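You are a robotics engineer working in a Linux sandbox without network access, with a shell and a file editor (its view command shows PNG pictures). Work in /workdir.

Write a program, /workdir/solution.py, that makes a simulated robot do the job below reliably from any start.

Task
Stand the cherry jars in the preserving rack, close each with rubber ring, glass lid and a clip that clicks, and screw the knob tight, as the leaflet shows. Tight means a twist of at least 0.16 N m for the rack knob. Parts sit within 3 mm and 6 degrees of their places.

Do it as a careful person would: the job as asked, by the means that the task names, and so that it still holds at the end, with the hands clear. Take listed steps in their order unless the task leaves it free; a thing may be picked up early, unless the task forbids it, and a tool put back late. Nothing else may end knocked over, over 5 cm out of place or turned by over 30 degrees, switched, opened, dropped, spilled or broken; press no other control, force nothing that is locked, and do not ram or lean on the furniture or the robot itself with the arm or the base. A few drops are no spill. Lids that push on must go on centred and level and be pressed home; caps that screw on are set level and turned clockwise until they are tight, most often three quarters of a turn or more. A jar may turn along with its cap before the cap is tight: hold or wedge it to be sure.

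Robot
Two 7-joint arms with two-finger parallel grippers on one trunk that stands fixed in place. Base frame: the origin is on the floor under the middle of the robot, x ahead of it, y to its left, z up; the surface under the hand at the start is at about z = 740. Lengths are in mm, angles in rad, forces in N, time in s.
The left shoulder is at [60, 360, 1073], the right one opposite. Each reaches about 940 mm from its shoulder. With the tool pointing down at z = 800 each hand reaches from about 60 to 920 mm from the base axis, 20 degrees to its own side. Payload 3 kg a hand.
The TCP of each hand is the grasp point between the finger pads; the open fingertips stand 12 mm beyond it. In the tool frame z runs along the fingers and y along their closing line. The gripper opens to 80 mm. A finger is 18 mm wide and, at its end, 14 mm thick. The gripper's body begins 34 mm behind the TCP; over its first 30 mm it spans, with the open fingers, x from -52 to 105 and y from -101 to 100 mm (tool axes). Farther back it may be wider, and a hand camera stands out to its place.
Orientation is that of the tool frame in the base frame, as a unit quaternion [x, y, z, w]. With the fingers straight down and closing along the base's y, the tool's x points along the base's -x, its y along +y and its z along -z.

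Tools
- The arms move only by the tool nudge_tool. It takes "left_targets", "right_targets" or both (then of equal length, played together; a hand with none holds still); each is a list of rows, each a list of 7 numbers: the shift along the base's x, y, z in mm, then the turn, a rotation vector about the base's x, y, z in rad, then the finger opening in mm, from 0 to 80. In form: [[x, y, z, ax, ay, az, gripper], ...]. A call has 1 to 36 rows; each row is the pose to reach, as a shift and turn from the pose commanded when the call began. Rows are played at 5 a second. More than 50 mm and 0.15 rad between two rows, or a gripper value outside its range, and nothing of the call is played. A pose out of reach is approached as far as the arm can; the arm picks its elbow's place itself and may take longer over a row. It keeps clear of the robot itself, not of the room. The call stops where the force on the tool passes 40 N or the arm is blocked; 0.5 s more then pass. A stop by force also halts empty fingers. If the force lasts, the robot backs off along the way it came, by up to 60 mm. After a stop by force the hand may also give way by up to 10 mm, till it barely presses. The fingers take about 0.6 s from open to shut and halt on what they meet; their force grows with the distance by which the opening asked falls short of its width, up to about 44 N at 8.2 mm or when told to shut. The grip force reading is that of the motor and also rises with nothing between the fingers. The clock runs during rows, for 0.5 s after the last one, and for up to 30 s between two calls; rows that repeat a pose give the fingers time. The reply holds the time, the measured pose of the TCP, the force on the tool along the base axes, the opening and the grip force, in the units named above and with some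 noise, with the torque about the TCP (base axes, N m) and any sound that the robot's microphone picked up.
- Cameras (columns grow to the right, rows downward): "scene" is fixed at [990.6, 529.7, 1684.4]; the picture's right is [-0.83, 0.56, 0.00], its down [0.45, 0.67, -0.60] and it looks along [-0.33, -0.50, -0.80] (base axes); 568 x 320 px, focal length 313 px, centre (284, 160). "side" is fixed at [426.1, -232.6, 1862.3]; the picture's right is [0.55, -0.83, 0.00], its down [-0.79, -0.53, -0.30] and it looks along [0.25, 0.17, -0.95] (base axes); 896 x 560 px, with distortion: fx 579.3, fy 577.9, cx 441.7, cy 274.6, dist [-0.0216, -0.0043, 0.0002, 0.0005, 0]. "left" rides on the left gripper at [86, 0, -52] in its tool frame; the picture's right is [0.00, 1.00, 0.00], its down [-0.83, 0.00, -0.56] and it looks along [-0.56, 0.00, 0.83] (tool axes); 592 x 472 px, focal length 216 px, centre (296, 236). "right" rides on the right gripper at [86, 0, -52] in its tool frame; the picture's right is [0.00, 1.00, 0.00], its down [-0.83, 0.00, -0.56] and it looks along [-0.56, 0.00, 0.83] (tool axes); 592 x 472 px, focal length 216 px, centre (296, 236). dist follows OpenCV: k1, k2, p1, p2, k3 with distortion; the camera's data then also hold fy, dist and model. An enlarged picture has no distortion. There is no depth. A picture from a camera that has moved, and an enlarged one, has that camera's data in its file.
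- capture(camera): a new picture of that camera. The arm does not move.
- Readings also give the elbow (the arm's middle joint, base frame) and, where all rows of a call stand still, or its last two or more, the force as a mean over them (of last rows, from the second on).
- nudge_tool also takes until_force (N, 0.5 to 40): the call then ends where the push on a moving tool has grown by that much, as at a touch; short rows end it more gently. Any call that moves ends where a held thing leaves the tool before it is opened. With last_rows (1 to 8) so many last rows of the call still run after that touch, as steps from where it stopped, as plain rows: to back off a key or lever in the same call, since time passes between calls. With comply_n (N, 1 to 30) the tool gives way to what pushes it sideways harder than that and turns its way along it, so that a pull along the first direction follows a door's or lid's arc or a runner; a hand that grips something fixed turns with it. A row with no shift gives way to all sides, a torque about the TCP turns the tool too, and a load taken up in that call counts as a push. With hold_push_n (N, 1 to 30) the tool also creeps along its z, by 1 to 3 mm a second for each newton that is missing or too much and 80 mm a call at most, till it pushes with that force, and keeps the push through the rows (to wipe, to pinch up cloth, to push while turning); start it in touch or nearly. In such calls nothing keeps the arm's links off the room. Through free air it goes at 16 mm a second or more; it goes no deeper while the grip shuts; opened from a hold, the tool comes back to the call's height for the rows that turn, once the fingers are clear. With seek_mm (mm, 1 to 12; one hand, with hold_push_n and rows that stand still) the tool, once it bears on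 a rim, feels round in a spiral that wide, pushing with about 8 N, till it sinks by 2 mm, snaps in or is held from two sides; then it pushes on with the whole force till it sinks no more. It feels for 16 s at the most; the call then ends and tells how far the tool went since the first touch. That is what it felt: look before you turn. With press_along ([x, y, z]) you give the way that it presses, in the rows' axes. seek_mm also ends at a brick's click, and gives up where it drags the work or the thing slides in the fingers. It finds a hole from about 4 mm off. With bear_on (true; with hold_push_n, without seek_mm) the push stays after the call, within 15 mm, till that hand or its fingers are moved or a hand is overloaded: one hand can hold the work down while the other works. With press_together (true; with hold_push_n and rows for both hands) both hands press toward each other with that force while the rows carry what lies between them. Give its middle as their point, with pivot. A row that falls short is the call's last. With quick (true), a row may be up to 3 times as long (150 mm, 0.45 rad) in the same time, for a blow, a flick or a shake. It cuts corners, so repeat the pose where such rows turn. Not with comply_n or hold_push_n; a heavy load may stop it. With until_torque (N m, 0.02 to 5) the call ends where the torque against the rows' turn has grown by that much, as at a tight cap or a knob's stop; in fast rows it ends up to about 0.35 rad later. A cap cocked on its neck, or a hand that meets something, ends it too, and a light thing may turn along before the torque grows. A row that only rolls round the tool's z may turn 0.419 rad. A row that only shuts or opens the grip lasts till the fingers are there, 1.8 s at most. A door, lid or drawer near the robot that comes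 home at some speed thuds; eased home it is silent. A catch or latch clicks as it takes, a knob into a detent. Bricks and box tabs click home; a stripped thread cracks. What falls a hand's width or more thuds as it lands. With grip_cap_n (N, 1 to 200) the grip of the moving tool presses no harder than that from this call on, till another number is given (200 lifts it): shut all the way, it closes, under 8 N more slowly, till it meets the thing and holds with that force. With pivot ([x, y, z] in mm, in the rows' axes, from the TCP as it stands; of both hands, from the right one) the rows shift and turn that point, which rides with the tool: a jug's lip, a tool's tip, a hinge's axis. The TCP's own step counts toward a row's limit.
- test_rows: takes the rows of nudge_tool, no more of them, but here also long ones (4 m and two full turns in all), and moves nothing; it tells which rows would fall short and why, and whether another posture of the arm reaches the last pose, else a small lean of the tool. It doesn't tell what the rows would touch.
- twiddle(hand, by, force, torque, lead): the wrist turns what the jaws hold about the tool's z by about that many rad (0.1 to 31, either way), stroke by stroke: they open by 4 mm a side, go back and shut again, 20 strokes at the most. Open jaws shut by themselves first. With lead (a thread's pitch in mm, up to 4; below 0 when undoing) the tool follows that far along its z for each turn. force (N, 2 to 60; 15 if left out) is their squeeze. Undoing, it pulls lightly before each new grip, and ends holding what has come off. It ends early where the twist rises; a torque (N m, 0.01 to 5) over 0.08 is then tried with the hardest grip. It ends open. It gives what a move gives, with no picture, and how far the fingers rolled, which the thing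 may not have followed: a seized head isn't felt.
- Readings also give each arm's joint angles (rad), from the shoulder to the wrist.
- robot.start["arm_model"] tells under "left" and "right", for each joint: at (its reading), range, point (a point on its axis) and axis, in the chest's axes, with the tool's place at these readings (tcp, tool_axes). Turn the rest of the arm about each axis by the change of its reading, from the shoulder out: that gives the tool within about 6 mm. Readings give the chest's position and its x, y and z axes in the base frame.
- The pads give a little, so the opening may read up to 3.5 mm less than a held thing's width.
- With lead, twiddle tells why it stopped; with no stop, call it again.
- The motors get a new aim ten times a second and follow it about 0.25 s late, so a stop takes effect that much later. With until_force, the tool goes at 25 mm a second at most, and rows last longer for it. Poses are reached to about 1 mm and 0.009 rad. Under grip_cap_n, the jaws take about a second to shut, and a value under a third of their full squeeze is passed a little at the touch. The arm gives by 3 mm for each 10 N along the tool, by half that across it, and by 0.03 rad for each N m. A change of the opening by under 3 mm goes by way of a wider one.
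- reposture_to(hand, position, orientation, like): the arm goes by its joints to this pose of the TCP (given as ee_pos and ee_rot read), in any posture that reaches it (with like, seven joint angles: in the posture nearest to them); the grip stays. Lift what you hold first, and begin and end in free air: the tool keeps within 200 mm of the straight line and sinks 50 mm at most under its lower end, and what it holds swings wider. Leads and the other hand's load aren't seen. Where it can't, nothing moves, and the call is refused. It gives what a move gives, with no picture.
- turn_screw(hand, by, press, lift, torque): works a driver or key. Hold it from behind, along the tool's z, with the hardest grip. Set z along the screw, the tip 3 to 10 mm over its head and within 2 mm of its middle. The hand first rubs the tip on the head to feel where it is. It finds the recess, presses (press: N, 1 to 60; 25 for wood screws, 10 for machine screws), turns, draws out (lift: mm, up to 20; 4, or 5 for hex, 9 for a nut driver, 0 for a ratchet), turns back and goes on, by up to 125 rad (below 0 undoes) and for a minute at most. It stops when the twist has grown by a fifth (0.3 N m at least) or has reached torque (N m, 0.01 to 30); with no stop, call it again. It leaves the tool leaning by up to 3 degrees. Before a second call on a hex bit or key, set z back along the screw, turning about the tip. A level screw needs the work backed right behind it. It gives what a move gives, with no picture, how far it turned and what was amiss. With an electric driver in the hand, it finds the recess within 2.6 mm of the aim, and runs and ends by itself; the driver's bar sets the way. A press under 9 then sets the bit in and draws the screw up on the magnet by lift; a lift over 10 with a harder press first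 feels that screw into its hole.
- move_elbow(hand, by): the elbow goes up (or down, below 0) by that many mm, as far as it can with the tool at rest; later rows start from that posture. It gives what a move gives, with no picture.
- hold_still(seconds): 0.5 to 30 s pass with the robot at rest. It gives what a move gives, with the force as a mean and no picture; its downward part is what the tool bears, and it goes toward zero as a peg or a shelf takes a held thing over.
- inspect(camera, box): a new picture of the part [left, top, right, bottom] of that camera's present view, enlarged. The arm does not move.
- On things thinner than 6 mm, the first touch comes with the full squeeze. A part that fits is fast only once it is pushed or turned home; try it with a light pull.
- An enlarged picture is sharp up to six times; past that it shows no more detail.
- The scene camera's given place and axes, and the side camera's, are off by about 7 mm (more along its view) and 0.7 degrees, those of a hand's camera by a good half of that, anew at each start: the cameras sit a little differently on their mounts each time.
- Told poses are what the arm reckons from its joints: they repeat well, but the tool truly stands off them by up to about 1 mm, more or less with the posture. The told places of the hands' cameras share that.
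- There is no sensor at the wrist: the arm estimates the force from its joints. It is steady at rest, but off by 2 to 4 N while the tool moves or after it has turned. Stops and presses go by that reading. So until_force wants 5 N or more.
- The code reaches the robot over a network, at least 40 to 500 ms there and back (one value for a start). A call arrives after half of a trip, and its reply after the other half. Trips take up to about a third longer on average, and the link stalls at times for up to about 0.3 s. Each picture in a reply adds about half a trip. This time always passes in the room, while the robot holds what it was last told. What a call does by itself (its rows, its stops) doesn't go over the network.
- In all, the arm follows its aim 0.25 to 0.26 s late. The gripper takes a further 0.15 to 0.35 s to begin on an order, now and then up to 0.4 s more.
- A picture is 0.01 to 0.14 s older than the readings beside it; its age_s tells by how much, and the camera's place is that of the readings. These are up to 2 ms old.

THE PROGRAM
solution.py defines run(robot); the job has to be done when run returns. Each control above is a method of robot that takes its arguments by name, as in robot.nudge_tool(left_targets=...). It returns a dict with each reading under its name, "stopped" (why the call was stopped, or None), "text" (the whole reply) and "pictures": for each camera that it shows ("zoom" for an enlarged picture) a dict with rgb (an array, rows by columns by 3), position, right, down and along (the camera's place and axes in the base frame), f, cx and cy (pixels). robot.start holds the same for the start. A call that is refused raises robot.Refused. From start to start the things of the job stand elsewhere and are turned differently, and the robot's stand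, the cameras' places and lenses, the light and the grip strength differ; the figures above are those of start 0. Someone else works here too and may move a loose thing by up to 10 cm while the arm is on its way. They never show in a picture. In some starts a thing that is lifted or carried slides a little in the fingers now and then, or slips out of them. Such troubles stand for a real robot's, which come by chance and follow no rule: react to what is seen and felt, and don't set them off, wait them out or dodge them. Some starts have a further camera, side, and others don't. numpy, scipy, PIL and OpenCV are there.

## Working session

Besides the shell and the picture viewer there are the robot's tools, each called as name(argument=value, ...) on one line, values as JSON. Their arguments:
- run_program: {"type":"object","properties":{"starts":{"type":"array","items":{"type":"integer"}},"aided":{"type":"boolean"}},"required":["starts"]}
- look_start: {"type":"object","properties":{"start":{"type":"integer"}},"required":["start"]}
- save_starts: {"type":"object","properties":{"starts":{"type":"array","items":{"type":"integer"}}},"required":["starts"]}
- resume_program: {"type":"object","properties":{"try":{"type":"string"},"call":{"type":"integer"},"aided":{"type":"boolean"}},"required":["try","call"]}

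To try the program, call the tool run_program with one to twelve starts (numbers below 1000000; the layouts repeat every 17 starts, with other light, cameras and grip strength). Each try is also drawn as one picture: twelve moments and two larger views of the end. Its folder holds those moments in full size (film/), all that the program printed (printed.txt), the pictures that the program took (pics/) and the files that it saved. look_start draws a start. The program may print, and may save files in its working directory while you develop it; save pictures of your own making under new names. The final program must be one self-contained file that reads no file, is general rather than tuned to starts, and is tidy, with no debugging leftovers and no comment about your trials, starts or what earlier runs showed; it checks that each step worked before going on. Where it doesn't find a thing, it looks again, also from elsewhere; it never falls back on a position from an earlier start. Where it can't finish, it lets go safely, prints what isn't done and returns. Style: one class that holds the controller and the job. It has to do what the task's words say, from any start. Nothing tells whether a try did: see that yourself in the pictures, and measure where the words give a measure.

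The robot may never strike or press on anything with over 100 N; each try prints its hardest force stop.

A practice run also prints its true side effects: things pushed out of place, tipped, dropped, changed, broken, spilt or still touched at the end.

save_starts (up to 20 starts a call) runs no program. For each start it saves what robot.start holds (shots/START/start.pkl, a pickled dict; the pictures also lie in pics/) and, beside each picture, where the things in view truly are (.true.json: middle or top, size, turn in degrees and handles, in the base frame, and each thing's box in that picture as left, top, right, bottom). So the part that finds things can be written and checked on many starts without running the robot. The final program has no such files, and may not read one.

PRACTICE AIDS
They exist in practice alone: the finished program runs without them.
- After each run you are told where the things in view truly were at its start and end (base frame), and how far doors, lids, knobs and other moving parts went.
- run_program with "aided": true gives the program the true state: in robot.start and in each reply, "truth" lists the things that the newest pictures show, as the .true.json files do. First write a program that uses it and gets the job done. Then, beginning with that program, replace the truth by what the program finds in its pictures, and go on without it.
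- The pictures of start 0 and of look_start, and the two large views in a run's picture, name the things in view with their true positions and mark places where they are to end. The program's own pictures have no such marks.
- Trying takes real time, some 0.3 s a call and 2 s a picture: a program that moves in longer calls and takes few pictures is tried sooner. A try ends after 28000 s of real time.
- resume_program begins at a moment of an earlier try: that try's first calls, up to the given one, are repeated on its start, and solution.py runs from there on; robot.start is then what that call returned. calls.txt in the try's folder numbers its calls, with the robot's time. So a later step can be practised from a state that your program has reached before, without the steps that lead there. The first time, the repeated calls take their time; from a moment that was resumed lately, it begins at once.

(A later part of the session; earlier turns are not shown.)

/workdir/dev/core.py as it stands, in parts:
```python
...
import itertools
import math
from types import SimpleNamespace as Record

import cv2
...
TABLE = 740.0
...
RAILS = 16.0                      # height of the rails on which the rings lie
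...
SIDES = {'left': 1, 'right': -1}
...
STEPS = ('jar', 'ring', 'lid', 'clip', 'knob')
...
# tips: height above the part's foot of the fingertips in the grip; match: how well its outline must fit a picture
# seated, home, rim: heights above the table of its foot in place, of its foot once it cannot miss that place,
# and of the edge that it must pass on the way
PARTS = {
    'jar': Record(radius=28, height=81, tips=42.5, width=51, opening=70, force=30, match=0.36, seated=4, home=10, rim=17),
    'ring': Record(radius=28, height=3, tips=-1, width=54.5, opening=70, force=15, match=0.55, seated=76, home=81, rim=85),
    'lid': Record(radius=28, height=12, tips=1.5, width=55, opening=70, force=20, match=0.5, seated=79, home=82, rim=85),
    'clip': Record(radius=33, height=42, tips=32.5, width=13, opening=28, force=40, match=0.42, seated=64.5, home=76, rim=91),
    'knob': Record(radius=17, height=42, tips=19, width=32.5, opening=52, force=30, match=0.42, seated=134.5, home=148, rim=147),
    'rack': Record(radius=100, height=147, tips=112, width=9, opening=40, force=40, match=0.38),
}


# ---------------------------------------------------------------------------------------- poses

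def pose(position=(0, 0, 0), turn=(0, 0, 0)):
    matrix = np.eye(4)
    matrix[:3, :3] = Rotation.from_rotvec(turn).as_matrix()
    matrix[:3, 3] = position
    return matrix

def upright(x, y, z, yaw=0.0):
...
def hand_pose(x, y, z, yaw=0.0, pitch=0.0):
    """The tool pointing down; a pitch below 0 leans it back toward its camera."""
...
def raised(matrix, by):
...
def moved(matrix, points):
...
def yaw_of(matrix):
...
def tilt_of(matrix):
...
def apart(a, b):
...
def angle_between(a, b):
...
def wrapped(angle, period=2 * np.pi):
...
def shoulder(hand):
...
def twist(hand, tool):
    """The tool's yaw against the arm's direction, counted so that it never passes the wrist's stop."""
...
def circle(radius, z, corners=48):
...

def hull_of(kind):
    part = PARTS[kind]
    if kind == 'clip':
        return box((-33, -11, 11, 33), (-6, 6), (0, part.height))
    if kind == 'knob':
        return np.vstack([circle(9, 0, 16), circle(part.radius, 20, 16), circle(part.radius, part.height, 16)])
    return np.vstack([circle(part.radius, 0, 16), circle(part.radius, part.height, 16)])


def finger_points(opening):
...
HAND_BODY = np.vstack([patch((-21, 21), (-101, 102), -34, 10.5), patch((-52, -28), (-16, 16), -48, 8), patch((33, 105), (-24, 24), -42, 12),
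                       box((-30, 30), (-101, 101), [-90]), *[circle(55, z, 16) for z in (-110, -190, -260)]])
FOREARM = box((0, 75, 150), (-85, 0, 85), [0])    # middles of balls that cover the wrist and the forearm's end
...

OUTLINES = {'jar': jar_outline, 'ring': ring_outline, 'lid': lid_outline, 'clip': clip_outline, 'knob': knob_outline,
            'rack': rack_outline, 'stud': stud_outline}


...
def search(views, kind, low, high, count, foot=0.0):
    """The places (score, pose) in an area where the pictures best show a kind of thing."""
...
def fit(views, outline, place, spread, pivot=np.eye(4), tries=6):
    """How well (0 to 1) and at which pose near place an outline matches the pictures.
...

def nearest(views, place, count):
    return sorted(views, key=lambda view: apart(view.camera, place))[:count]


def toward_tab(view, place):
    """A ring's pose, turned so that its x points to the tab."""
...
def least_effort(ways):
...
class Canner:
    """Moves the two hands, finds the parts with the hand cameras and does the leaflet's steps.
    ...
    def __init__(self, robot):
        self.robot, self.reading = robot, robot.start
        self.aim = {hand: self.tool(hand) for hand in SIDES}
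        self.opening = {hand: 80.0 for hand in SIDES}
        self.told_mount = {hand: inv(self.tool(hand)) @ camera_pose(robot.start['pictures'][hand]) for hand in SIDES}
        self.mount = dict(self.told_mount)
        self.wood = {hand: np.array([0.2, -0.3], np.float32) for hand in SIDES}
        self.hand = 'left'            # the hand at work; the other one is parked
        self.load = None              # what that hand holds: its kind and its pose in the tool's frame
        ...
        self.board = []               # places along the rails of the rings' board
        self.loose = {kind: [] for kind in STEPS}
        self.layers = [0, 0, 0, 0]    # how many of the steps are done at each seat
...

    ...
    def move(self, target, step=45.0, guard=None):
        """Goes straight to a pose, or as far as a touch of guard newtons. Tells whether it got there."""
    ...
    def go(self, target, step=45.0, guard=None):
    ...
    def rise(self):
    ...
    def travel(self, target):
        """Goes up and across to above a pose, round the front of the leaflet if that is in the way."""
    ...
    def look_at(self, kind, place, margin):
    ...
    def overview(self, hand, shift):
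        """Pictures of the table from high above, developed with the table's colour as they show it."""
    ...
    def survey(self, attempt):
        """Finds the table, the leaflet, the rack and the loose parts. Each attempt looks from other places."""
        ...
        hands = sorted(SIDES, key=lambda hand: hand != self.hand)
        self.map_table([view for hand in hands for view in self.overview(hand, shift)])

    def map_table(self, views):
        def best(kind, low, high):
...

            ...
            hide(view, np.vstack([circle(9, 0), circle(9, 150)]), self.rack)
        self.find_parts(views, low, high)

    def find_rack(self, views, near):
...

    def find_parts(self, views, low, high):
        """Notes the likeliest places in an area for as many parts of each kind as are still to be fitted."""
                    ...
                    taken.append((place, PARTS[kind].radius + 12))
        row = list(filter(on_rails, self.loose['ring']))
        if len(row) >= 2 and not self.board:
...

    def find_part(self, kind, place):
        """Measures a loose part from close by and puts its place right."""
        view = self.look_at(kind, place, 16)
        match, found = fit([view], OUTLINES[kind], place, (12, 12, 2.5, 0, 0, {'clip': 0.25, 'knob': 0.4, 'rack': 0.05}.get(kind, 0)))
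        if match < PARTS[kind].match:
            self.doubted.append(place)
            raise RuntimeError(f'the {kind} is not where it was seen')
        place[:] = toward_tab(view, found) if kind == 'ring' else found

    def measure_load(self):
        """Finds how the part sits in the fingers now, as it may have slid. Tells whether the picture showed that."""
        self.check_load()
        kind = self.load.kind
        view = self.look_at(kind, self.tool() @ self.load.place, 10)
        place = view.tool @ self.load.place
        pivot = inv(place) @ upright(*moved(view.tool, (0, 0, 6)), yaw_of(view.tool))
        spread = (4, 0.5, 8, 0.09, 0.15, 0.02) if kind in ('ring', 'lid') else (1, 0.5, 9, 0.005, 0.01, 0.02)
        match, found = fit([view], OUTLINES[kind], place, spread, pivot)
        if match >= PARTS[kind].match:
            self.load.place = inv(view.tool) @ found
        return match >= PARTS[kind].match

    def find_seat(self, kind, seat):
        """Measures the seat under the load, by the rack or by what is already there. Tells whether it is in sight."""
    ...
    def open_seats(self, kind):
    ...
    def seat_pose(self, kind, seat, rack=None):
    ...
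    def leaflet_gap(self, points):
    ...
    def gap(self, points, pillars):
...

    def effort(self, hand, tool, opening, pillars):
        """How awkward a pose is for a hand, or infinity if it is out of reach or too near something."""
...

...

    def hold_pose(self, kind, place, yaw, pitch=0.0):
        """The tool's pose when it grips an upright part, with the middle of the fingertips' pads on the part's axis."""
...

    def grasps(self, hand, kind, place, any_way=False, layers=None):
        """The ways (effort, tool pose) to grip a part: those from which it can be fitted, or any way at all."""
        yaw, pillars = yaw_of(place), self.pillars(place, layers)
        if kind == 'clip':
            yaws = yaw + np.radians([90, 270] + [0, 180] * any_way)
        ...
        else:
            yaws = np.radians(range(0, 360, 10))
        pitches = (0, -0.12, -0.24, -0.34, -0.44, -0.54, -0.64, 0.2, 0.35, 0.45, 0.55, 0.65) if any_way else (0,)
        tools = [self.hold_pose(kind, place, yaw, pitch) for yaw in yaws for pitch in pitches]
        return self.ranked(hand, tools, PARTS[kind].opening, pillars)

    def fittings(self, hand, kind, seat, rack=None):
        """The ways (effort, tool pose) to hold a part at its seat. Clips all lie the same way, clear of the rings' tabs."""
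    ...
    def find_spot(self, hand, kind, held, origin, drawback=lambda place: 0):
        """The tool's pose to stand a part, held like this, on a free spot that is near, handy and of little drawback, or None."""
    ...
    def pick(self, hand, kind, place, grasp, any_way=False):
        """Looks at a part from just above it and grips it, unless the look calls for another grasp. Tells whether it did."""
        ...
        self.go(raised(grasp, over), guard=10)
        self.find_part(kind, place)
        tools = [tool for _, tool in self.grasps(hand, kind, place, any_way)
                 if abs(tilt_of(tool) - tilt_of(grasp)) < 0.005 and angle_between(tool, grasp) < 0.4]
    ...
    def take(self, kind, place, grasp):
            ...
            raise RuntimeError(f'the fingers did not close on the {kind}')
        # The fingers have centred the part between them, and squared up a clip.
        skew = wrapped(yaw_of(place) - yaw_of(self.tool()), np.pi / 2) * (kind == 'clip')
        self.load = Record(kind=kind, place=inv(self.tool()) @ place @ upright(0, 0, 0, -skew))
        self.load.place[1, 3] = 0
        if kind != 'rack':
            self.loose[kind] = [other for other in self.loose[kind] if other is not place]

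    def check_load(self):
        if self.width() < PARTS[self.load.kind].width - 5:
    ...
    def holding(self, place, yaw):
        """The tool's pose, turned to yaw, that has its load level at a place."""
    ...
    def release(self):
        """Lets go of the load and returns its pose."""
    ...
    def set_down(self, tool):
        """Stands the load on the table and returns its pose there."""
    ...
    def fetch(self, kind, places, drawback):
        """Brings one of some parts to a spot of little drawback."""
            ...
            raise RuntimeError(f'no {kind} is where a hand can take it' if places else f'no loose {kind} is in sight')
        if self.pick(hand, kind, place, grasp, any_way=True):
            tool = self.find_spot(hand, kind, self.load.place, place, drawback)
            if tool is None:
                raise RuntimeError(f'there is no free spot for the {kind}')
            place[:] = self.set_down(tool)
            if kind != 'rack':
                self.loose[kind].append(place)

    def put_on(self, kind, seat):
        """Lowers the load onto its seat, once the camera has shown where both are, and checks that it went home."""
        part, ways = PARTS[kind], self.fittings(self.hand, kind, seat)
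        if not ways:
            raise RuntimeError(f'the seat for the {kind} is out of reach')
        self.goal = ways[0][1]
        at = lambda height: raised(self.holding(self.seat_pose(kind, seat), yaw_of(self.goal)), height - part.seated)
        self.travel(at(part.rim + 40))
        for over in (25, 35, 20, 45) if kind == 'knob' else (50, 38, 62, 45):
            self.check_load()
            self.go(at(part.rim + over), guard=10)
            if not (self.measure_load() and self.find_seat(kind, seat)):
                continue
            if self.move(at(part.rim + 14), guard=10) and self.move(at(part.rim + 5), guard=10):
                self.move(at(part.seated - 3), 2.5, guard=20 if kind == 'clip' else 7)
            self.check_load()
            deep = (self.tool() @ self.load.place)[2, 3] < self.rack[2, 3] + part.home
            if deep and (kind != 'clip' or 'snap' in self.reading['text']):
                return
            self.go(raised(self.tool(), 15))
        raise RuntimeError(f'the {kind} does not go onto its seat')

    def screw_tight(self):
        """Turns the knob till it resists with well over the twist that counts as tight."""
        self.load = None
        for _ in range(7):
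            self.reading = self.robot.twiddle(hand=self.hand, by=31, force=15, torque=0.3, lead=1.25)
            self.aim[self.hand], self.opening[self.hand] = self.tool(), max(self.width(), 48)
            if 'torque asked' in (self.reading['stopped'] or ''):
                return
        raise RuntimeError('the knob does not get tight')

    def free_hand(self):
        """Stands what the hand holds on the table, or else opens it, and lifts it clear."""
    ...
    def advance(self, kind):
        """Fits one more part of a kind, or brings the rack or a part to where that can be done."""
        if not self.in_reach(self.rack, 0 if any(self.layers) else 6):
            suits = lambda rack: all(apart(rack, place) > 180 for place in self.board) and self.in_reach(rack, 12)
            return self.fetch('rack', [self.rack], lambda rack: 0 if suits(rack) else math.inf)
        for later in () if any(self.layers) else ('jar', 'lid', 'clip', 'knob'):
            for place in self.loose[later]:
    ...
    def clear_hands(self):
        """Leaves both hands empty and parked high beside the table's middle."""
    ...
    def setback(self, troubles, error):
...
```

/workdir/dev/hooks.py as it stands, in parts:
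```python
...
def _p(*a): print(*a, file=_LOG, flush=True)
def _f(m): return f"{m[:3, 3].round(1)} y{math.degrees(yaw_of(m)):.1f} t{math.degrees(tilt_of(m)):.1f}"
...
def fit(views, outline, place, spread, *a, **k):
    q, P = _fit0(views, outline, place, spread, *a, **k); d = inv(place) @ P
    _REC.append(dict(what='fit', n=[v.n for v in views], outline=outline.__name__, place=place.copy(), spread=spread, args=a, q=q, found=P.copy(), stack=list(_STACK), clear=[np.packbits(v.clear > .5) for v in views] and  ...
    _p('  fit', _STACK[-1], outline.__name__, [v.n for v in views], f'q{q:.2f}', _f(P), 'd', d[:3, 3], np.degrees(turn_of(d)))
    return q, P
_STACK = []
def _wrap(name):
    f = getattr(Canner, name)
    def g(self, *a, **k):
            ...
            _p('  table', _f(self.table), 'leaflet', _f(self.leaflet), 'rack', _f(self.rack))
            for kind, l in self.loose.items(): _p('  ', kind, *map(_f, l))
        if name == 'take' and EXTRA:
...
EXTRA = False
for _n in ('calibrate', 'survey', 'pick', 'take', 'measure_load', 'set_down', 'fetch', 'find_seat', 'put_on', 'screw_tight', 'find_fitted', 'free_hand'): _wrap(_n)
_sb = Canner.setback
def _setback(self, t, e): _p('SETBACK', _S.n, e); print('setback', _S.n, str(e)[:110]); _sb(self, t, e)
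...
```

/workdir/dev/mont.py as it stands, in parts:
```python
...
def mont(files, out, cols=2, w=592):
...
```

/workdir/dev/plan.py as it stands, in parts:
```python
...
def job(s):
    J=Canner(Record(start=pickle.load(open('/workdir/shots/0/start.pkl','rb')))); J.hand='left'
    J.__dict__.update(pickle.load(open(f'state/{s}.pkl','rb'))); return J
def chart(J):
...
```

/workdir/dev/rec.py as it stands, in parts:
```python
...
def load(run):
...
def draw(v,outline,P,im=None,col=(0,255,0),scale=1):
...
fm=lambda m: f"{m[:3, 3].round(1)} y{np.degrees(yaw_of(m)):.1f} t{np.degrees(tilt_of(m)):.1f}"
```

```bash
cd /workdir/dev; python3 - <<'E'
import re
h=open('head.py').read(); j=open('job.py').read()
def rep(s,a,b):
    assert s.count(a)==1,(s.count(a),a); return s.replace(a,b)
h=rep(h,"seated=76, home=81, rim=85","seated=76, home=78.4, rim=85")
h=rep(h,"""# seated, home, rim: heights above the table of its foot in place, of its foot once it cannot miss that place,
# and of the edge that it must pass on the way""","""# seated, home, rim: heights above the table of its foot in place, of its foot or the fingertips once it cannot
# miss that place, and of the edge that it must pass on the way""")
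h=rep(h,"""force=40, match=0.38),
}
""","""force=40, match=0.38),
}
# A part on its side is a kind of its own, with its origin under its middle and its x toward its top.
# To be stood up it is gripped at x = ahead, with the tool at the pitch lean.
LYING = {
    'lying jar': Record(standing='jar', radius=48, height=54, tips=18, ahead=10, lean=-0.39),
    'lying clip': Record(standing='clip', radius=39, height=12.2, tips=1.5, ahead=21, lean=-0.39),
    'lying knob': Record(standing='knob', radius=26, height=32.4, tips=9, ahead=12, lean=-0.48),
}
PARTS.update({kind: Record(**{**vars(PARTS[part.standing]), **vars(part)}) for kind, part in LYING.items()})
""")
h=rep(h,'''def hull_of(kind):
    part = PARTS[kind]
''','''def toppled(kind):
    """The pose of a part's own frame in the frame that it has when it lies."""
    part = PARTS[kind]
    return pose((-PARTS[part.standing].height / 2, 0, part.height / 2), (0, np.pi / 2, 0)) @ upright(0, 0, 0, np.pi / 2)


def forms_of(kind):
    """The kinds as which a part may be found: standing and, if it can topple, lying."""
    standing = LYING[kind].standing if kind in LYING else kind
    return [standing] + [form for form, part in LYING.items() if part.standing == standing]


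def hull_of(kind):
    part = PARTS[kind]
    if kind in LYING:
        return moved(toppled(kind), hull_of(part.standing))
''')
h=rep(h,'''OUTLINES = {'jar': jar_outline, 'ring': ring_outline, 'lid': lid_outline, 'clip': clip_outline, 'knob': knob_outline,
            'rack': rack_outline, 'stud': stud_outline}
''','''def lying_outline(kind, eye, view):
    frame = toppled(kind)
    edges = OUTLINES[LYING[kind].standing](moved(inv(frame), eye), view)
    return np.hstack([moved(frame, edges[:, :3]), edges[:, 3:] @ frame[:3, :3].T])


OUTLINES = {'jar': jar_outline, 'ring': ring_outline, 'lid': lid_outline, 'clip': clip_outline, 'knob': knob_outline,
            'rack': rack_outline, 'stud': stud_outline, **{kind: partial(lying_outline, kind) for kind in LYING}}
''')
h=rep(h,"import math\n","import math\nfrom functools import partial\n")
h=rep(h,'''def nearest(views, place, count):''','''def recognise(views, kinds, place):
    """The best (match, pose, kind) for a part on the table near a place, whichever way it is turned."""
    return max(((*fit(views, OUTLINES[kind], upright(*place[:2, 3], TABLE, yaw), (18, 18, 0, 0, 0, 0.27), tries=1), kind)
                for kind in kinds for yaw in np.radians(range(0, 360, 30))), key=lambda item: item[0])


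def nearest(views, place, count):''')

j=rep(j,"self.loose = {kind: [] for kind in STEPS}","self.loose = {kind: [] for kind in (*STEPS, *LYING)}")
j=rep(j,"self.map_table([view for hand in hands for view in self.overview(hand, shift)])","self.map_table([view for hand in hands for view in self.overview(hand, shift)], disturbed=attempt > 0)")
j=rep(j,"def map_table(self, views):","def map_table(self, views, disturbed):")
j=rep(j,"        self.find_parts(views, low, high)\n","        self.find_parts(views, low, high, disturbed)\n")
a=j.index("    def find_parts("); b=j.index("        row = list(filter(on_rails")
j=j[:a]+'''    def find_parts(self, views, low, high, disturbed):
        """Notes the likeliest places in an area for as many parts as are still to be fitted. Disturbed ones may have toppled."""
        self.loose, taken = {kind: [] for kind in self.loose}, [(self.rack, 100)]
        free = lambda place: self.leaflet_gap([place[:3, 3]]) > 20 and all(apart(place, other) > room for other, room in taken)
        for kind in ('lid', 'ring', 'jar', 'clip', 'knob'):
            wanted, found = len(self.open_seats(kind)), []
            for foot in () if not wanted else (RAILS, 0) if kind == 'ring' else (0,):
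                for score, spot in [item for item in search(views, kind, low, high, 20, foot) if free(item[1])][:wanted + 5]:
                    near = nearest(views, spot, 3)
                    fits = [(*fit(near, OUTLINES[kind], spot, (10, 12, 0, 0, 0, 0.2 * (kind == 'clip')), tries=2), kind)]
                    fits += [recognise(near, [form], spot) for form in forms_of(kind)[1:] if disturbed]
                    for match, place, form in fits:
                        if match + 0.25 * score > PARTS[kind].match:
                            doubts = sum(apart(place, other) < 20 for other in self.doubted) + 0.1 * (form != kind)
                            found.append((match + 0.25 * score - 0.2 * doubts, toward_tab(near[0], place) if kind == 'ring' else place, form))
            for _, place, form in sorted(found, key=lambda item: -item[0]):
                if wanted and free(place):
                    self.loose[form].append(place)
                    taken.append((place, PARTS[kind].radius + 12))
                    wanted -= 1
'''+j[b:]
a=j.index("    def find_part(self"); b=j.index("    def measure_load")
j=j[:a]+'''    def find_part(self, kind, place):
        """Measures a loose part from close by and puts its place right. Returns the kind that it proves to be."""
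        view, form = self.look_at(kind, place, 16), kind
        match, found = fit([view], OUTLINES[kind], place, (12, 12, 2.5, 0, 0, {'clip': 0.25, 'knob': 0.4, 'rack': 0.05}.get(kind, 0)))
        if kind in LYING or match < PARTS[kind].match and len(forms_of(kind)) > 1:
            _, found, form = recognise([view], forms_of(kind), place)
            match, found = fit([view], OUTLINES[form], found, (4, 4, 2.5, 0, 0, 0.1))
        if match < PARTS[kind].match:
            self.doubted.append(place)
            raise RuntimeError(f'the {kind} is not where it was seen')
        place[:] = toward_tab(view, found) if kind == 'ring' else found
        if form != kind:
            self.forget(kind, place)
            self.loose[form].append(place)
        return form

    def forget(self, kind, place):
        if kind in self.loose:
            self.loose[kind] = [other for other in self.loose[kind] if other is not place]

'''+j[b:]
a=j.index("    def effort("); b=j.index("    def hold_pose")
j=j[:a]+'''    def effort(self, hand, tool, opening, pillars, slack=0):
        """How awkward a pose is for a hand, or infinity if it is out of reach or too near something.

        The arm's reach and room are only estimates; slack is by how much a pose may strain them.
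        """
        back = shoulder(hand) - moved(tool, (0, 0, -207))
        across = np.cross(back, tool[:3, 2]) / norm(np.cross(back, tool[:3, 2]))
        arm = back - 88 * np.cross(tool[:3, 2], across)
        stretch, turn = norm(arm), twist(hand, tool)
        if stretch > 708 + slack or norm(back[:2]) < 280 or not -3.35 < turn * SIDES[hand] < 1.8:
            return math.inf
        body, forearm = moved(tool, HAND_BODY), shoulder(hand) - arm + FOREARM[:, :2] @ [arm / stretch, across]
        hand_gap = min(self.gap(np.vstack([body, moved(tool, finger_points(opening))]), pillars), body[:, 2].min() - TABLE - 5)
        arm_gap = min(self.gap(forearm, pillars), forearm[:, 2].min() - TABLE) - 52
        strain = max(0, stretch - 708, (3 - arm_gap) / 1.5)
        if hand_gap < 3 or strain > slack:
            return math.inf
        failures = sum(apart(tool, other) < 25 and angle_between(tool, other) < 0.3 for other in self.failed)
        return (10 * turn ** 2 + 100 * tilt_of(tool) + 0.15 * max(0, 22 - min(hand_gap, arm_gap)) ** 2
                + 0.4 * max(0, stretch - 670) + 50 * strain + 40 * failures)

    def ranked(self, hand, tools, opening, pillars, slack=0):
        ways = [(self.effort(hand, tool, opening, pillars, slack), tool) for tool in tools]
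        return sorted((way for way in ways if way[0] < math.inf), key=lambda way: way[0])

'''+j[b:]
j=rep(j,'''those from which it can be fitted, or any way at all."""
        yaw, pillars = yaw_of(place), self.pillars(place, layers)
        if kind == 'clip':''','''those from which it can be fitted or stood up, or any way at all."""
        yaw, pillars, pitches = yaw_of(place), self.pillars(place, layers), (0,)
        if kind in LYING:
            yaws, pitches = yaw + np.radians([180] + [0] * any_way), (LYING[kind].lean,)
            place = place @ pose((LYING[kind].ahead, 0, 0))
        elif kind == 'clip':''')
j=rep(j,'''        pitches = (0, -0.12, -0.24, -0.34, -0.44, -0.54, -0.64, 0.2, 0.35, 0.45, 0.55, 0.65) if any_way else (0,)
''','''        if any_way:
            pitches = (0, -0.12, -0.22, -0.3, -0.36, -0.44, -0.54, -0.64, 0.2, 0.35, 0.45, 0.55, 0.65)
''')
j=rep(j,"return self.ranked(hand, tools, PARTS[kind].opening, pillars)\n\n    def fittings","return self.ranked(hand, tools, PARTS[kind].opening, pillars, slack=8 * any_way)\n\n    def fittings")
j=rep(j,'''        self.find_part(kind, place)
        tools =''','''        if self.find_part(kind, place) != kind:
            return False
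        tools =''')
j=rep(j,'''        # The fingers have centred the part between them, and squared up a clip.
        skew = wrapped(yaw_of(place) - yaw_of(self.tool()), np.pi / 2) * (kind == 'clip')''','''        # The fingers have centred the part between them, and squared it up if it is long.
        skew = wrapped(yaw_of(place) - yaw_of(self.tool()), np.pi / 2) * (kind == 'clip' or kind in LYING)''')
j=rep(j,'''        if kind != 'rack':
            self.loose[kind] = [other for other in self.loose[kind] if other is not place]

    def check_load''','''        self.forget(kind, place)

    def check_load''')
a=j.index("        if self.pick(hand, kind, place, grasp, any_way=True):"); b=j.index("    def screw_tight")
j=j[:a]+'''        if self.pick(hand, kind, place, grasp, any_way=True):
            self.put_aside(place, drawback)

    def put_aside(self, place, drawback=lambda place: 0):
        """Sets the load, which came from place, on a spot of little drawback and puts place right."""
        kind = self.load.kind
        tool = self.find_spot(self.hand, kind, self.load.place, place, drawback)
        if tool is None:
            raise RuntimeError(f'there is no free spot for the {kind}')
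        place[:] = self.set_down(tool)
        if kind in self.loose:
            self.loose[kind].append(place)

    def stand_up(self, kind, place):
        """Turns a lying part upright, or first brings it to where that can be done."""
        ways = [(*way, hand) for hand in SIDES for way in self.grasps(hand, kind, place)]
        if not ways:
            return self.fetch(kind, [place], lambda place: least_effort(way for hand in SIDES for way in self.grasps(hand, kind, place)))
        _, grasp, hand = min(ways, key=lambda way: way[0])
        if self.pick(hand, kind, place, grasp):
            self.load = Record(kind=LYING[kind].standing, place=self.load.place @ toppled(kind))
            self.put_aside(place)

    def put_on(self, kind, seat):
        """Brings the load onto its seat, once the camera has shown where both are."""
        part, ways = PARTS[kind], self.fittings(self.hand, kind, seat)
        if not ways:
            raise RuntimeError(f'the seat for the {kind} is out of reach')
        self.goal = ways[0][1]
        at = lambda height: raised(self.holding(self.seat_pose(kind, seat), yaw_of(self.goal)), height - part.seated)
        self.travel(at(part.rim + 40))
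        for over in (25, 35, 20, 45) if kind == 'knob' else (50, 38, 62, 45):
            self.check_load()
            self.go(at(part.rim + over), guard=10)
            if self.measure_load() and self.find_seat(kind, seat):
                if self.move(at(part.rim + 14), guard=10) and self.ease_home(at(part.seated)):
                    return
                self.go(raised(self.tool(), 15))
        raise RuntimeError(f'the {kind} does not go onto its seat')

    def ease_home(self, target):
        """Lowers the load gently to a tool pose; if it catches on an edge, tries the spots around. Tells whether it went home."""
        kind, part = self.load.kind, PARTS[self.load.kind]
        offset, offsets = np.zeros(3), list(circle(1.6, 0, 6))
        while self.move(pose(offset) @ raised(target, part.rim + 5 - part.seated), guard=10):
            self.move(pose(offset) @ raised(target, -3), 2.5, guard=20 if kind == 'clip' else 7)
            self.check_load()
            lowest = min((self.tool() @ self.load.place)[2, 3], moved(self.tool(), (0, 0, 12))[2])
            if lowest < self.rack[2, 3] + part.home:
                return kind != 'clip' or 'snap' in self.reading['text']
            if not offsets:
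                break
            miss = self.tool()[:3, 3] - target[:3, 3]
            offset = offsets.pop(np.argmin(offsets @ miss))
        return False

'''+j[b:]
j=rep(j,'''or brings the rack or a part to where that can be done."""
''','''or brings the rack or a part to where that can be done."""
        for fallen in LYING:
            if self.loose[fallen]:
                return self.stand_up(fallen, self.loose[fallen][0])
''')
open('head.py','w').write(h); open('job.py','w').write(j)
k=open('hooks.py').read()
k=k.replace("outline=outline.__name__,","outline=_name(outline),").replace("_STACK[-1], outline.__name__,","_STACK[-1], _name(outline),").replace("_STACK = []","_STACK = []\n_name = lambda o: getattr(o, '__name__', None) or o.args[0]")
k=k.replace("'find_fitted', 'free_hand')","'find_fitted', 'free_hand', 'stand_up')")
k=k.replace("""    _REC.append(dict(what='fit'""","""    if spread[0] == 18: return q, P
    _REC.append(dict(what='fit'""")
k=k.replace("_sb = Canner.setback","""_rec0 = recognise
def recognise(views, kinds, place):
    r = _rec0(views, kinds, place); _p('  fit', _STACK[-1], 'recognise', r[2], f'q{r[0]:.2f}', _f(r[1])); return r
_sb = Canner.setback""")
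k=k.replace("for kind, l in self.loose.items(): _p(","for kind, l in self.loose.items(): (l or kind in STEPS) and _p(")
open('hooks.py','w').write(k)
E
cat head.py job.py > core.py; sed -i "s/J.__dict__.update(pickle.load(open(f'state\/{s}.pkl','rb'))); return J/J.__dict__.update(pickle.load(open(f'state\/{s}.pkl','rb'))); J.loose.update({k:[] for k in LYING}); return J/" plan.py; python3 plan.py 0 1 2 3 5 6 8 9 10 11 13 14 15 16; cat sv.py sv2.py
```

```text
0 lc[clip (839,159 y-27 t7)->(708,283 y10 t7)] lj0 lj3 lj1 lj2 lr0 rr3 rr2 rr1 rl3 rl1 rl[lid (850,-319 y-0 t7)->(808,-317 y-0 t7)] rl2 rl<107>[lid (883,-150 y10 t25)->(586,143 y10 t25)] ll0 lc0 lc3 lc1 rc2 rk0 14.6
1 rr[rack (805,-68 y20 t7)->(742,-105 y20 t7)] rj3 rj0 lj1 lj<49>[jar (905,294 y-0 t21)->(661,96 y-20 t21)] rj2 rr3 rr0 rr2 rr1 rl3 rl0 rl[lid (875,-268 y-10 t13)->(822,-286 y30 t13)] rl2 rl<62>[lid (899,-361 y-10 t21)->(801,-305 y-10 t21)] rl1 rc3 lc1 lc[clip (751,187 y28 t0)->(643,115 y-40 t0)] rc0 lc[clip (851,198 y15 t7)->(682,75 y-10 t7)] rc2 rk0 14.6
2 rc[clip (622,-11 y86 t0)->(573,41 y10 t0)] rj0 lj3 lj1 lj2 rr0 rr3 rr1 rr2 rl0 rl3 rl1 rl2 lc0 lc3 lc1 lc2 rk0 9.5
3 lj0 lj3 lj2 lj1 rr0 rr3 rr1 rr2 rl0 rl3 rl1 rl2 lc0 lc3 lc1 lc2 lk0 5.1
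5 lj3 lj0 lj2 lj1 rr3 rr0 rr2 rr1 rl3 rl0 rl2 rl1 lc3 lc0 lc2 lc1 rk0 5.5
6 rj3 rj0 lj2 lj1 rr3 rr0 rr2 rr1 rl3 rl0 rl2 rl1 rc3 rc0 lc1 lc2 rk0 5.2
8 lj0 rj3 rj2 rj1 rr3 rr0 rr2 rr1 rl3 rl0 rl2 rl1 rc3 rc0 lc2 lc1 rk0 5.3
9 rl<46>[lid (834,-176 y-20 t7)->(734,-393 y0 t7)] rj3 lj0 lj1 lj[jar (866,135 y-20 t17)->(793,168 y-20 t17)] lj2 rr3 rr0 rr2 rr1 rl3 rl0 rl2 rl1 rc3 lc0 lc1 lc2 rk[knob (848,-255 y15 t7)->(814,-273 y15 t7)] rk0 8.8
10 rj3 rj0 rj2 rj1 rr3 rr0 rr2 rr1 rl3 rl0 rl2 rl1 rc3 lc0 lc1 lc[clip (605,13 y-83 t0)->(587,39 y-40 t0)] rc2 rk0 5.3
11 lj3 lj0 lj2 lj<68>[jar (891,123 y-30 t31)->(798,156 y-10 t31)] lj1 rr3 rr0 rr2 rr1 rl3 rl0 rl2 rl1 lc3 lc0 lc2 lc1 rk0 6.1
13 rk[knob (813,-76 y15 t7)->(794,-137 y15 t7)] lj0 lj3 lj2 lj1 rr3 rr0 rr1 rr2 rl3 rl0 rl1 rl2 lc0 lc3 lc1 lc[clip (499,38 y-10 t0)->(535,143 y-20 t0)] rc2 rk0 9.8
14 rc[clip (449,181 y20 t11)->(386,-62 y60 t11)] lj3 lj0 lj2 lj1 rr3 rr0 rr2 rr1 rl3 rl0 rl2 rl1 lc3 lc0 lc2 lc1 lk0 10.5
15 lj3 lj0 lj2 lj1 lr3 lr0 lr2 lr1 rl3 rl0 rl2 rl1 lc3 lc0 lc2 lc1 rk0 5.6
16 rj3 lj0 lj1 lj[jar (825,36 y-20 t13)->(680,149 y-20 t13)] lj2 rr3 rr0 rr2 rr1 rl3 rl0 rl2 rl[lid (825,-156 y10 t7)->(800,-191 y-10 t7)] rl1 rc3 lc0 lc1 lc[clip (871,178 y-31 t17)->(799,209 y-10 t17)] lc2 rk0 6.0
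# collects the surveys of the runs, with the places where parts were really taken
import re, glob, os, pickle, sys
from rec import *
def poses(l): return [upright(*map(float,a.split()),math.radians(float(y))) for a,y in re.findall(r'\[([^\]]+)\] y(\S+)',l)]
os.makedirs('surveys',exist_ok=True)
for d in sorted(q for a in sys.argv[1:] for q in glob.glob(f'../runs/{a}_start*/rec.pkl')):
    run=d.split('/')[2]; R=pickle.load(open(d,'rb')); log=open(f'../runs/{run}/log.txt').read().split('\n')
    looks=[r for r in R if r['what']=='look' and r['stack'][-1:]==['survey']]
    true={k:[poses(l)[0] for l in log if l.startswith('take '+k) or l.startswith(f'  fit pick {k}_') and float(l.split(' q')[1][:4])>0.45] for k in STEPS}
    for i in range(min(len(looks)//6,7 if run=='012_start40' else 3)):
        pickle.dump(dict(looks=looks[6*i:6*i+6],true=true),open(f'surveys/{run[:3]}_{run[9:]}_{i}.pkl','wb'))
# ranks the candidates of stored surveys
import sys, glob, time
from rec import *
start=pickle.load(open('/workdir/shots/0/start.pkl','rb'))
_fit,_search=core.fit,core.search
def one(path):
    S=pickle.load(open(path,'rb')); J=Canner(Record(start=start)); J.layers=S['looks'][0]['layers']
    views=[view(r) for r in S['looks']]; C={k:[] for k in STEPS}; SC={}
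    def search(v,kind,*a):
        r=_search(v,kind,*a)
        for s,p in r: SC[id(p)]=(s,p)
        return r
    def fit(v,o,p,*a,**k):
        q,P=_fit(v,o,p,*a,**k); kind=o.__name__[:-8]
        if kind in C: C[kind].append((q,SC[id(p)][0],P))
        return q,P
    core.fit,core.search=fit,search; t=time.time(); J.map_table(views); out=''
    for k in STEPS:
        if not J.open_seats(k): continue
        ok=lambda P:any(apart(P,T)<10 for T in S['true'][k])
        chosen=lambda P:any(apart(P,T)<8 for T in J.loose[k])
        T=[c for c in C[k] if chosen(c[2])]; F=[c for c in C[k] if not chosen(c[2])]
        key=lambda c:c[0]+0.25*c[1]
        best={}
        T=[max((c for c in T if apart(c[2],P)<8),key=key) for P in J.loose[k]]
        w=min(T,key=key) if T else (0,0,0); b=max(F,key=key) if F else (0,0,0)
        out+=f" | {k[:4]} {sum(ok(P) for P in J.loose[k])}/{len(J.loose[k])}/{len(J.open_seats(k))} {w[0]:.2f},{w[1]:.2f} > {b[0]:.2f},{b[1]:.2f}"+('!' if key(w)-key(b)<0.12 else '')
    print(path[8:-4].ljust(9),out,f'{time.time()-t:.0f}s',flush=True)
    return J,views,C
if __name__=='__main__':
    for a in sys.argv[1:]:
        for p in sorted(glob.glob(f'surveys/{a}.pkl')): one(p)
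```

```bash
cd /workdir/dev; python3 - <<'E'
j=open('job.py').read()
a=j.index("        offset, offsets = np.zeros(3), list(circle"); b=j.index("    def screw_tight")
j=j[:a]+'''        for offset in (*np.zeros((2, 3)), *circle(1.6, 0, 3), *-circle(1.6, 0, 3)):
            spot = pose(offset) @ target
            if not self.move(raised(spot, part.rim + 5 - part.seated), guard=10):
                break
            self.move(raised(spot, -3), 2.5, guard=20 if kind == 'clip' else 7)
            self.check_load()
            lowest = min((self.tool() @ self.load.place)[2, 3], moved(self.tool(), (0, 0, 12))[2])
            if lowest < self.rack[2, 3] + part.home:
                return kind != 'clip' or 'snap' in self.reading['text']
        return False

'''+j[b:]
open('job.py','w').write(j)
E
cat head.py job.py > core.py; cat > ly.py <<'E'
from rec import *; from mont import mont; import time
start=pickle.load(open('/workdir/shots/0/start.pkl','rb'))
L,F=load('014_start50')
S=[r for n,r in sorted(L.items()) if r['stack'][-1:]==['survey']]
for i in range(1,len(S)//6,2):
    J=Canner(Record(start=start)); J.layers=S[6*i]['layers']; t=time.time()
    views=[view(r) for r in S[6*i:6*i+6]]; J.map_table(views,True)
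    print(i,{k:[fm(p) for p in l] for k,l in J.loose.items() if l},round(time.time()-t))
ims=[]
for n,r in sorted(L.items()):
    if r['stack'][-1:]==['pick'] and n>360 and len(ims)<3:
        f=[f for f in F if f['n']==[n]][0]; v=view(r); t=time.time()
        q,P,k=recognise([v],forms_of('clip'),f['place']); q2,P2=fit([v],OUTLINES[k],P,(4,4,2.5,0,0,0.1)); print(n,k,round(q,2),fm(P),round(q2,2),fm(P2),round(time.time()-t))
        ims.append(draw(v,OUTLINES[k],P2))
mont(ims,'m.png',3,500)
E
python3 ly.py
```

```text
1 {'knob': ['[ 779.3 -438.1  740. ] y-0.0 t0.0'], 'lying clip': ['[827.1 230.4 740. ] y-19.3 t0.0']} 57
3 {'knob': ['[ 779.1 -438.4  740. ] y-0.0 t0.0'], 'lying clip': ['[828.3 235.6 740. ] y-23.9 t0.0']} 57
5 {'knob': ['[ 778.8 -438.4  740. ] y-0.0 t0.0'], 'lying clip': ['[827.6 236.3 740. ] y-20.3 t0.0']} 57
7 {'knob': ['[ 778.6 -438.1  740. ] y0.0 t0.0'], 'lying clip': ['[828.3 236.9 740. ] y-20.1 t0.0']} 56
9 {'knob': ['[ 778.8 -437.7  740. ] y0.0 t0.0'], 'lying clip': ['[ 736.5 -138.2  740. ] y97.8 t0.0']} 61
11 {'knob': ['[ 779.3 -438.3  740. ] y-0.0 t0.0'], 'lying clip': ['[827.9 229.9 740. ] y-17.5 t0.0']} 62
13 {'knob': ['[ 778.6 -438.4  740. ] y-0.0 t0.0'], 'lying clip': ['[827.9 236.  740. ] y-21.3 t0.0']} 66
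371 lying clip 0.58 [823.  234.2 740. ] y-20.5 t0.0 0.58 [823.  234.2 740. ] y-20.5 t0.0 7
429 lying clip 0.58 [822.6 234.1 740. ] y-20.5 t0.0 0.58 [822.4 234.2 740.3] y-20.6 t0.0 6
448 lying clip 0.55 [822.8 234.2 740. ] y-20.5 t0.0 0.6 [824.5 232.8 737.2] y-20.4 t0.0 7
```

View /workdir/dev/m.png

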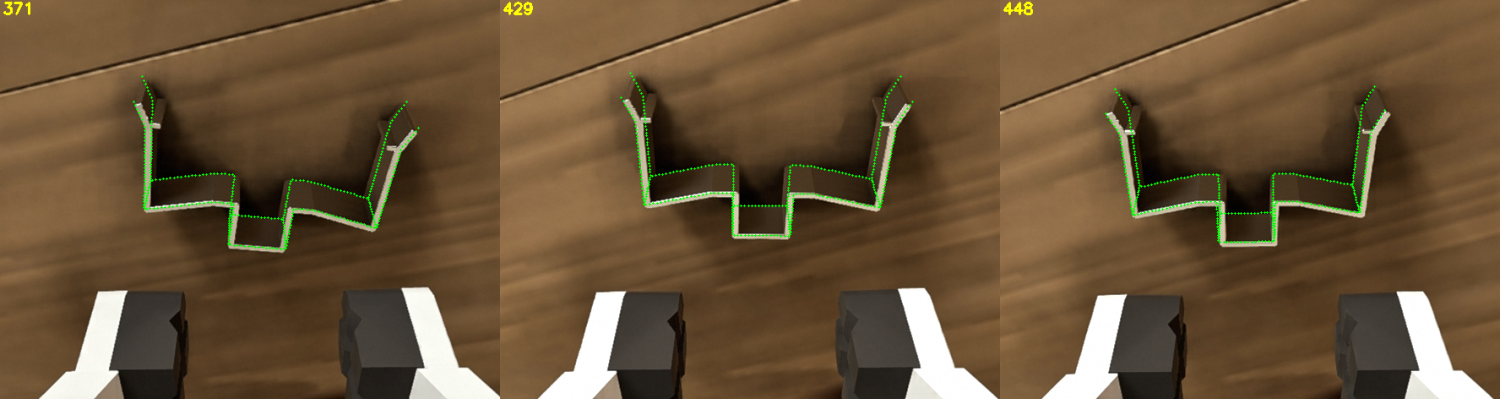

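```bash
cd /workdir/dev; python3 - <<'E'
j=open('job.py').read()
j=j.replace("""            _, found, form = recognise([view], forms_of(kind), place)
            match, found = fit([view], OUTLINES[form], found, (4, 4, 2.5, 0, 0, 0.1))
""","""            _, found, form = recognise([view], forms_of(kind), place)
            match, found = fit([view], OUTLINES[form], found, (4, 4, 0.5, 0, 0, 0.1))
""")
open('job.py','w').write(j)
E
cat head.py job.py > core.py; ls surveys | tr '\n' ' '; cat > sv6.py <<'E'
import sys, glob, time
from rec import *
cv2.setNumThreads(1)
start=pickle.load(open('/workdir/shots/0/start.pkl','rb'))
for a in sys.argv[1:]:
  for path in sorted(glob.glob(f'surveys/{a}.pkl')):
    S=pickle.load(open(path,'rb')); J=Canner(Record(start=start)); J.layers=S['looks'][0]['layers']; t=time.time()
    J.map_table([view(r) for r in S['looks']],True)
    ok=lambda k,P:any(apart(P,T)<10 for T in S['true'].get(k,[]))
    near=lambda k,P:any(apart(P,T)<25 for T in S['true'][LYING[k].standing])
    print(path[8:-4],' '.join(f"{k}:{sum(ok(k,P) for P in l)}/{len(l)}" if k in STEPS else f"{k}:{[(P[:2,3].round(),near(k,P)) for P in l]}" for k,l in J.loose.items() if l),round(time.time()-t),flush=True)
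E
python3 sv.py 014; export OMP_NUM_THREADS=1 OPENBLAS_NUM_THREADS=1; (timeout 560 python3 sv6.py '014_45_1' '014_52_1' '014_55_1' '014_57_1' '012_40_2' > o1.txt &  timeout 560 python3 sv6.py '014_59_1' '014_60_1' '014_63_1' '014_51_1' '012_39_1' > o2.txt; wait); cat o1.txt o2.txt
```

```text
010_3_0.pkl 010_3_1.pkl 011_11_0.pkl 011_11_1.pkl 011_11_2.pkl 011_13_0.pkl 011_13_1.pkl 011_13_2.pkl 011_14_0.pkl 011_14_1.pkl 011_16_0.pkl 011_16_1.pkl 011_17_0.pkl 011_17_1.pkl 011_17_2.pkl 011_1_0.pkl 011_1_1.pkl 011_1_2.pkl 011_2_0.pkl 011_2_1.pkl 011_9_0.pkl 011_9_1.pkl 011_9_2.pkl 012_34_0.pkl 012_34_1.pkl 012_34_2.pkl 012_35_0.pkl 012_35_1.pkl 012_36_0.pkl 012_36_1.pkl 012_37_0.pkl 012_37_1.pkl 012_38_0.pkl 012_38_1.pkl 012_39_0.pkl 012_39_1.pkl 012_39_2.pkl 012_40_0.pkl 012_40_1.pkl 012_40_2.pkl 012_40_3.pkl 012_40_4.pkl 012_40_5.pkl 012_40_6.pkl 012_41_0.pkl 012_42_0.pkl 012_42_1.pkl 012_42_2.pkl 012_43_0.pkl 012_43_1.pkl 012_43_2.pkl 012_44_0.pkl 012_44_1.pkl 012_46_0.pkl 012_46_1.pkl 012_46_2.pkl 014_45_1 ring:2/2 lid:4/4 clip:4/4 knob:1/1 92
014_52_1 lid:1/1 clip:4/4 knob:1/1 79
014_55_1 clip:3/3 knob:1/1 74
014_57_1 lid:4/4 clip:4/4 knob:1/1 86
012_40_2 clip:4/4 knob:0/1 81
014_59_1 jar:1/1 ring:4/4 lid:4/4 clip:4/4 knob:1/1 110
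014_60_1 jar:4/4 ring:4/4 lid:3/4 clip:0/4 knob:0/1 137
014_63_1 lid:4/4 clip:4/4 knob:1/1 84
014_51_1 ring:4/4 lid:4/4 clip:4/4 knob:1/1 95
012_39_1 ring:4/4 lid:4/4 clip:4/4 knob:1/1 90
```

```bash
cd /workdir/dev; cat > t_lying.py <<'E'


# ---- practice harness: lays some parts on their sides, then lets the controller stand them up
def _harness(self):
    self.clear_hands(); self.survey(0)
    for kind, n in (('clip', 2), ('knob', 1), ('jar', 1)):
        for _ in range(n):
            ways = [(*w, h, p) for h in SIDES for p in self.loose[kind] for w in self.grasps(h, kind, p, kind == 'knob')[:1]]
            _, grasp, hand, place = min(ways, key=lambda w: w[0])
            try:
                if self.pick(hand, kind, place, grasp, kind == 'knob'):
                    self.go(raised(self.tool(), 30)); t = self.tool()
                    self.go(hand_pose(*t[:2, 3], t[2, 3] + 8, yaw_of(t), 0.85)); self.go(raised(self.tool(), -22), guard=8); self.release(); self.rise()
            except RuntimeError as e: _p('harness', e); self.free_hand()
    troubles, surveyed = ['x'], False
    for _ in range(14):
        try:
            if not surveyed:
                self.free_hand(); self.survey(len(troubles)); surveyed = True
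            if not any(self.loose[k] for k in LYING): break
            self.advance('jar')
        except (RuntimeError, self.robot.Refused) as error:
            self.setback(troubles, error); surveyed = False
        if len(troubles) > 5: break
    self.clear_hands()
Canner.run = _harness
E
cat core.py hooks.py t_lying.py > ../solution.py
```

```text
(no output)
```

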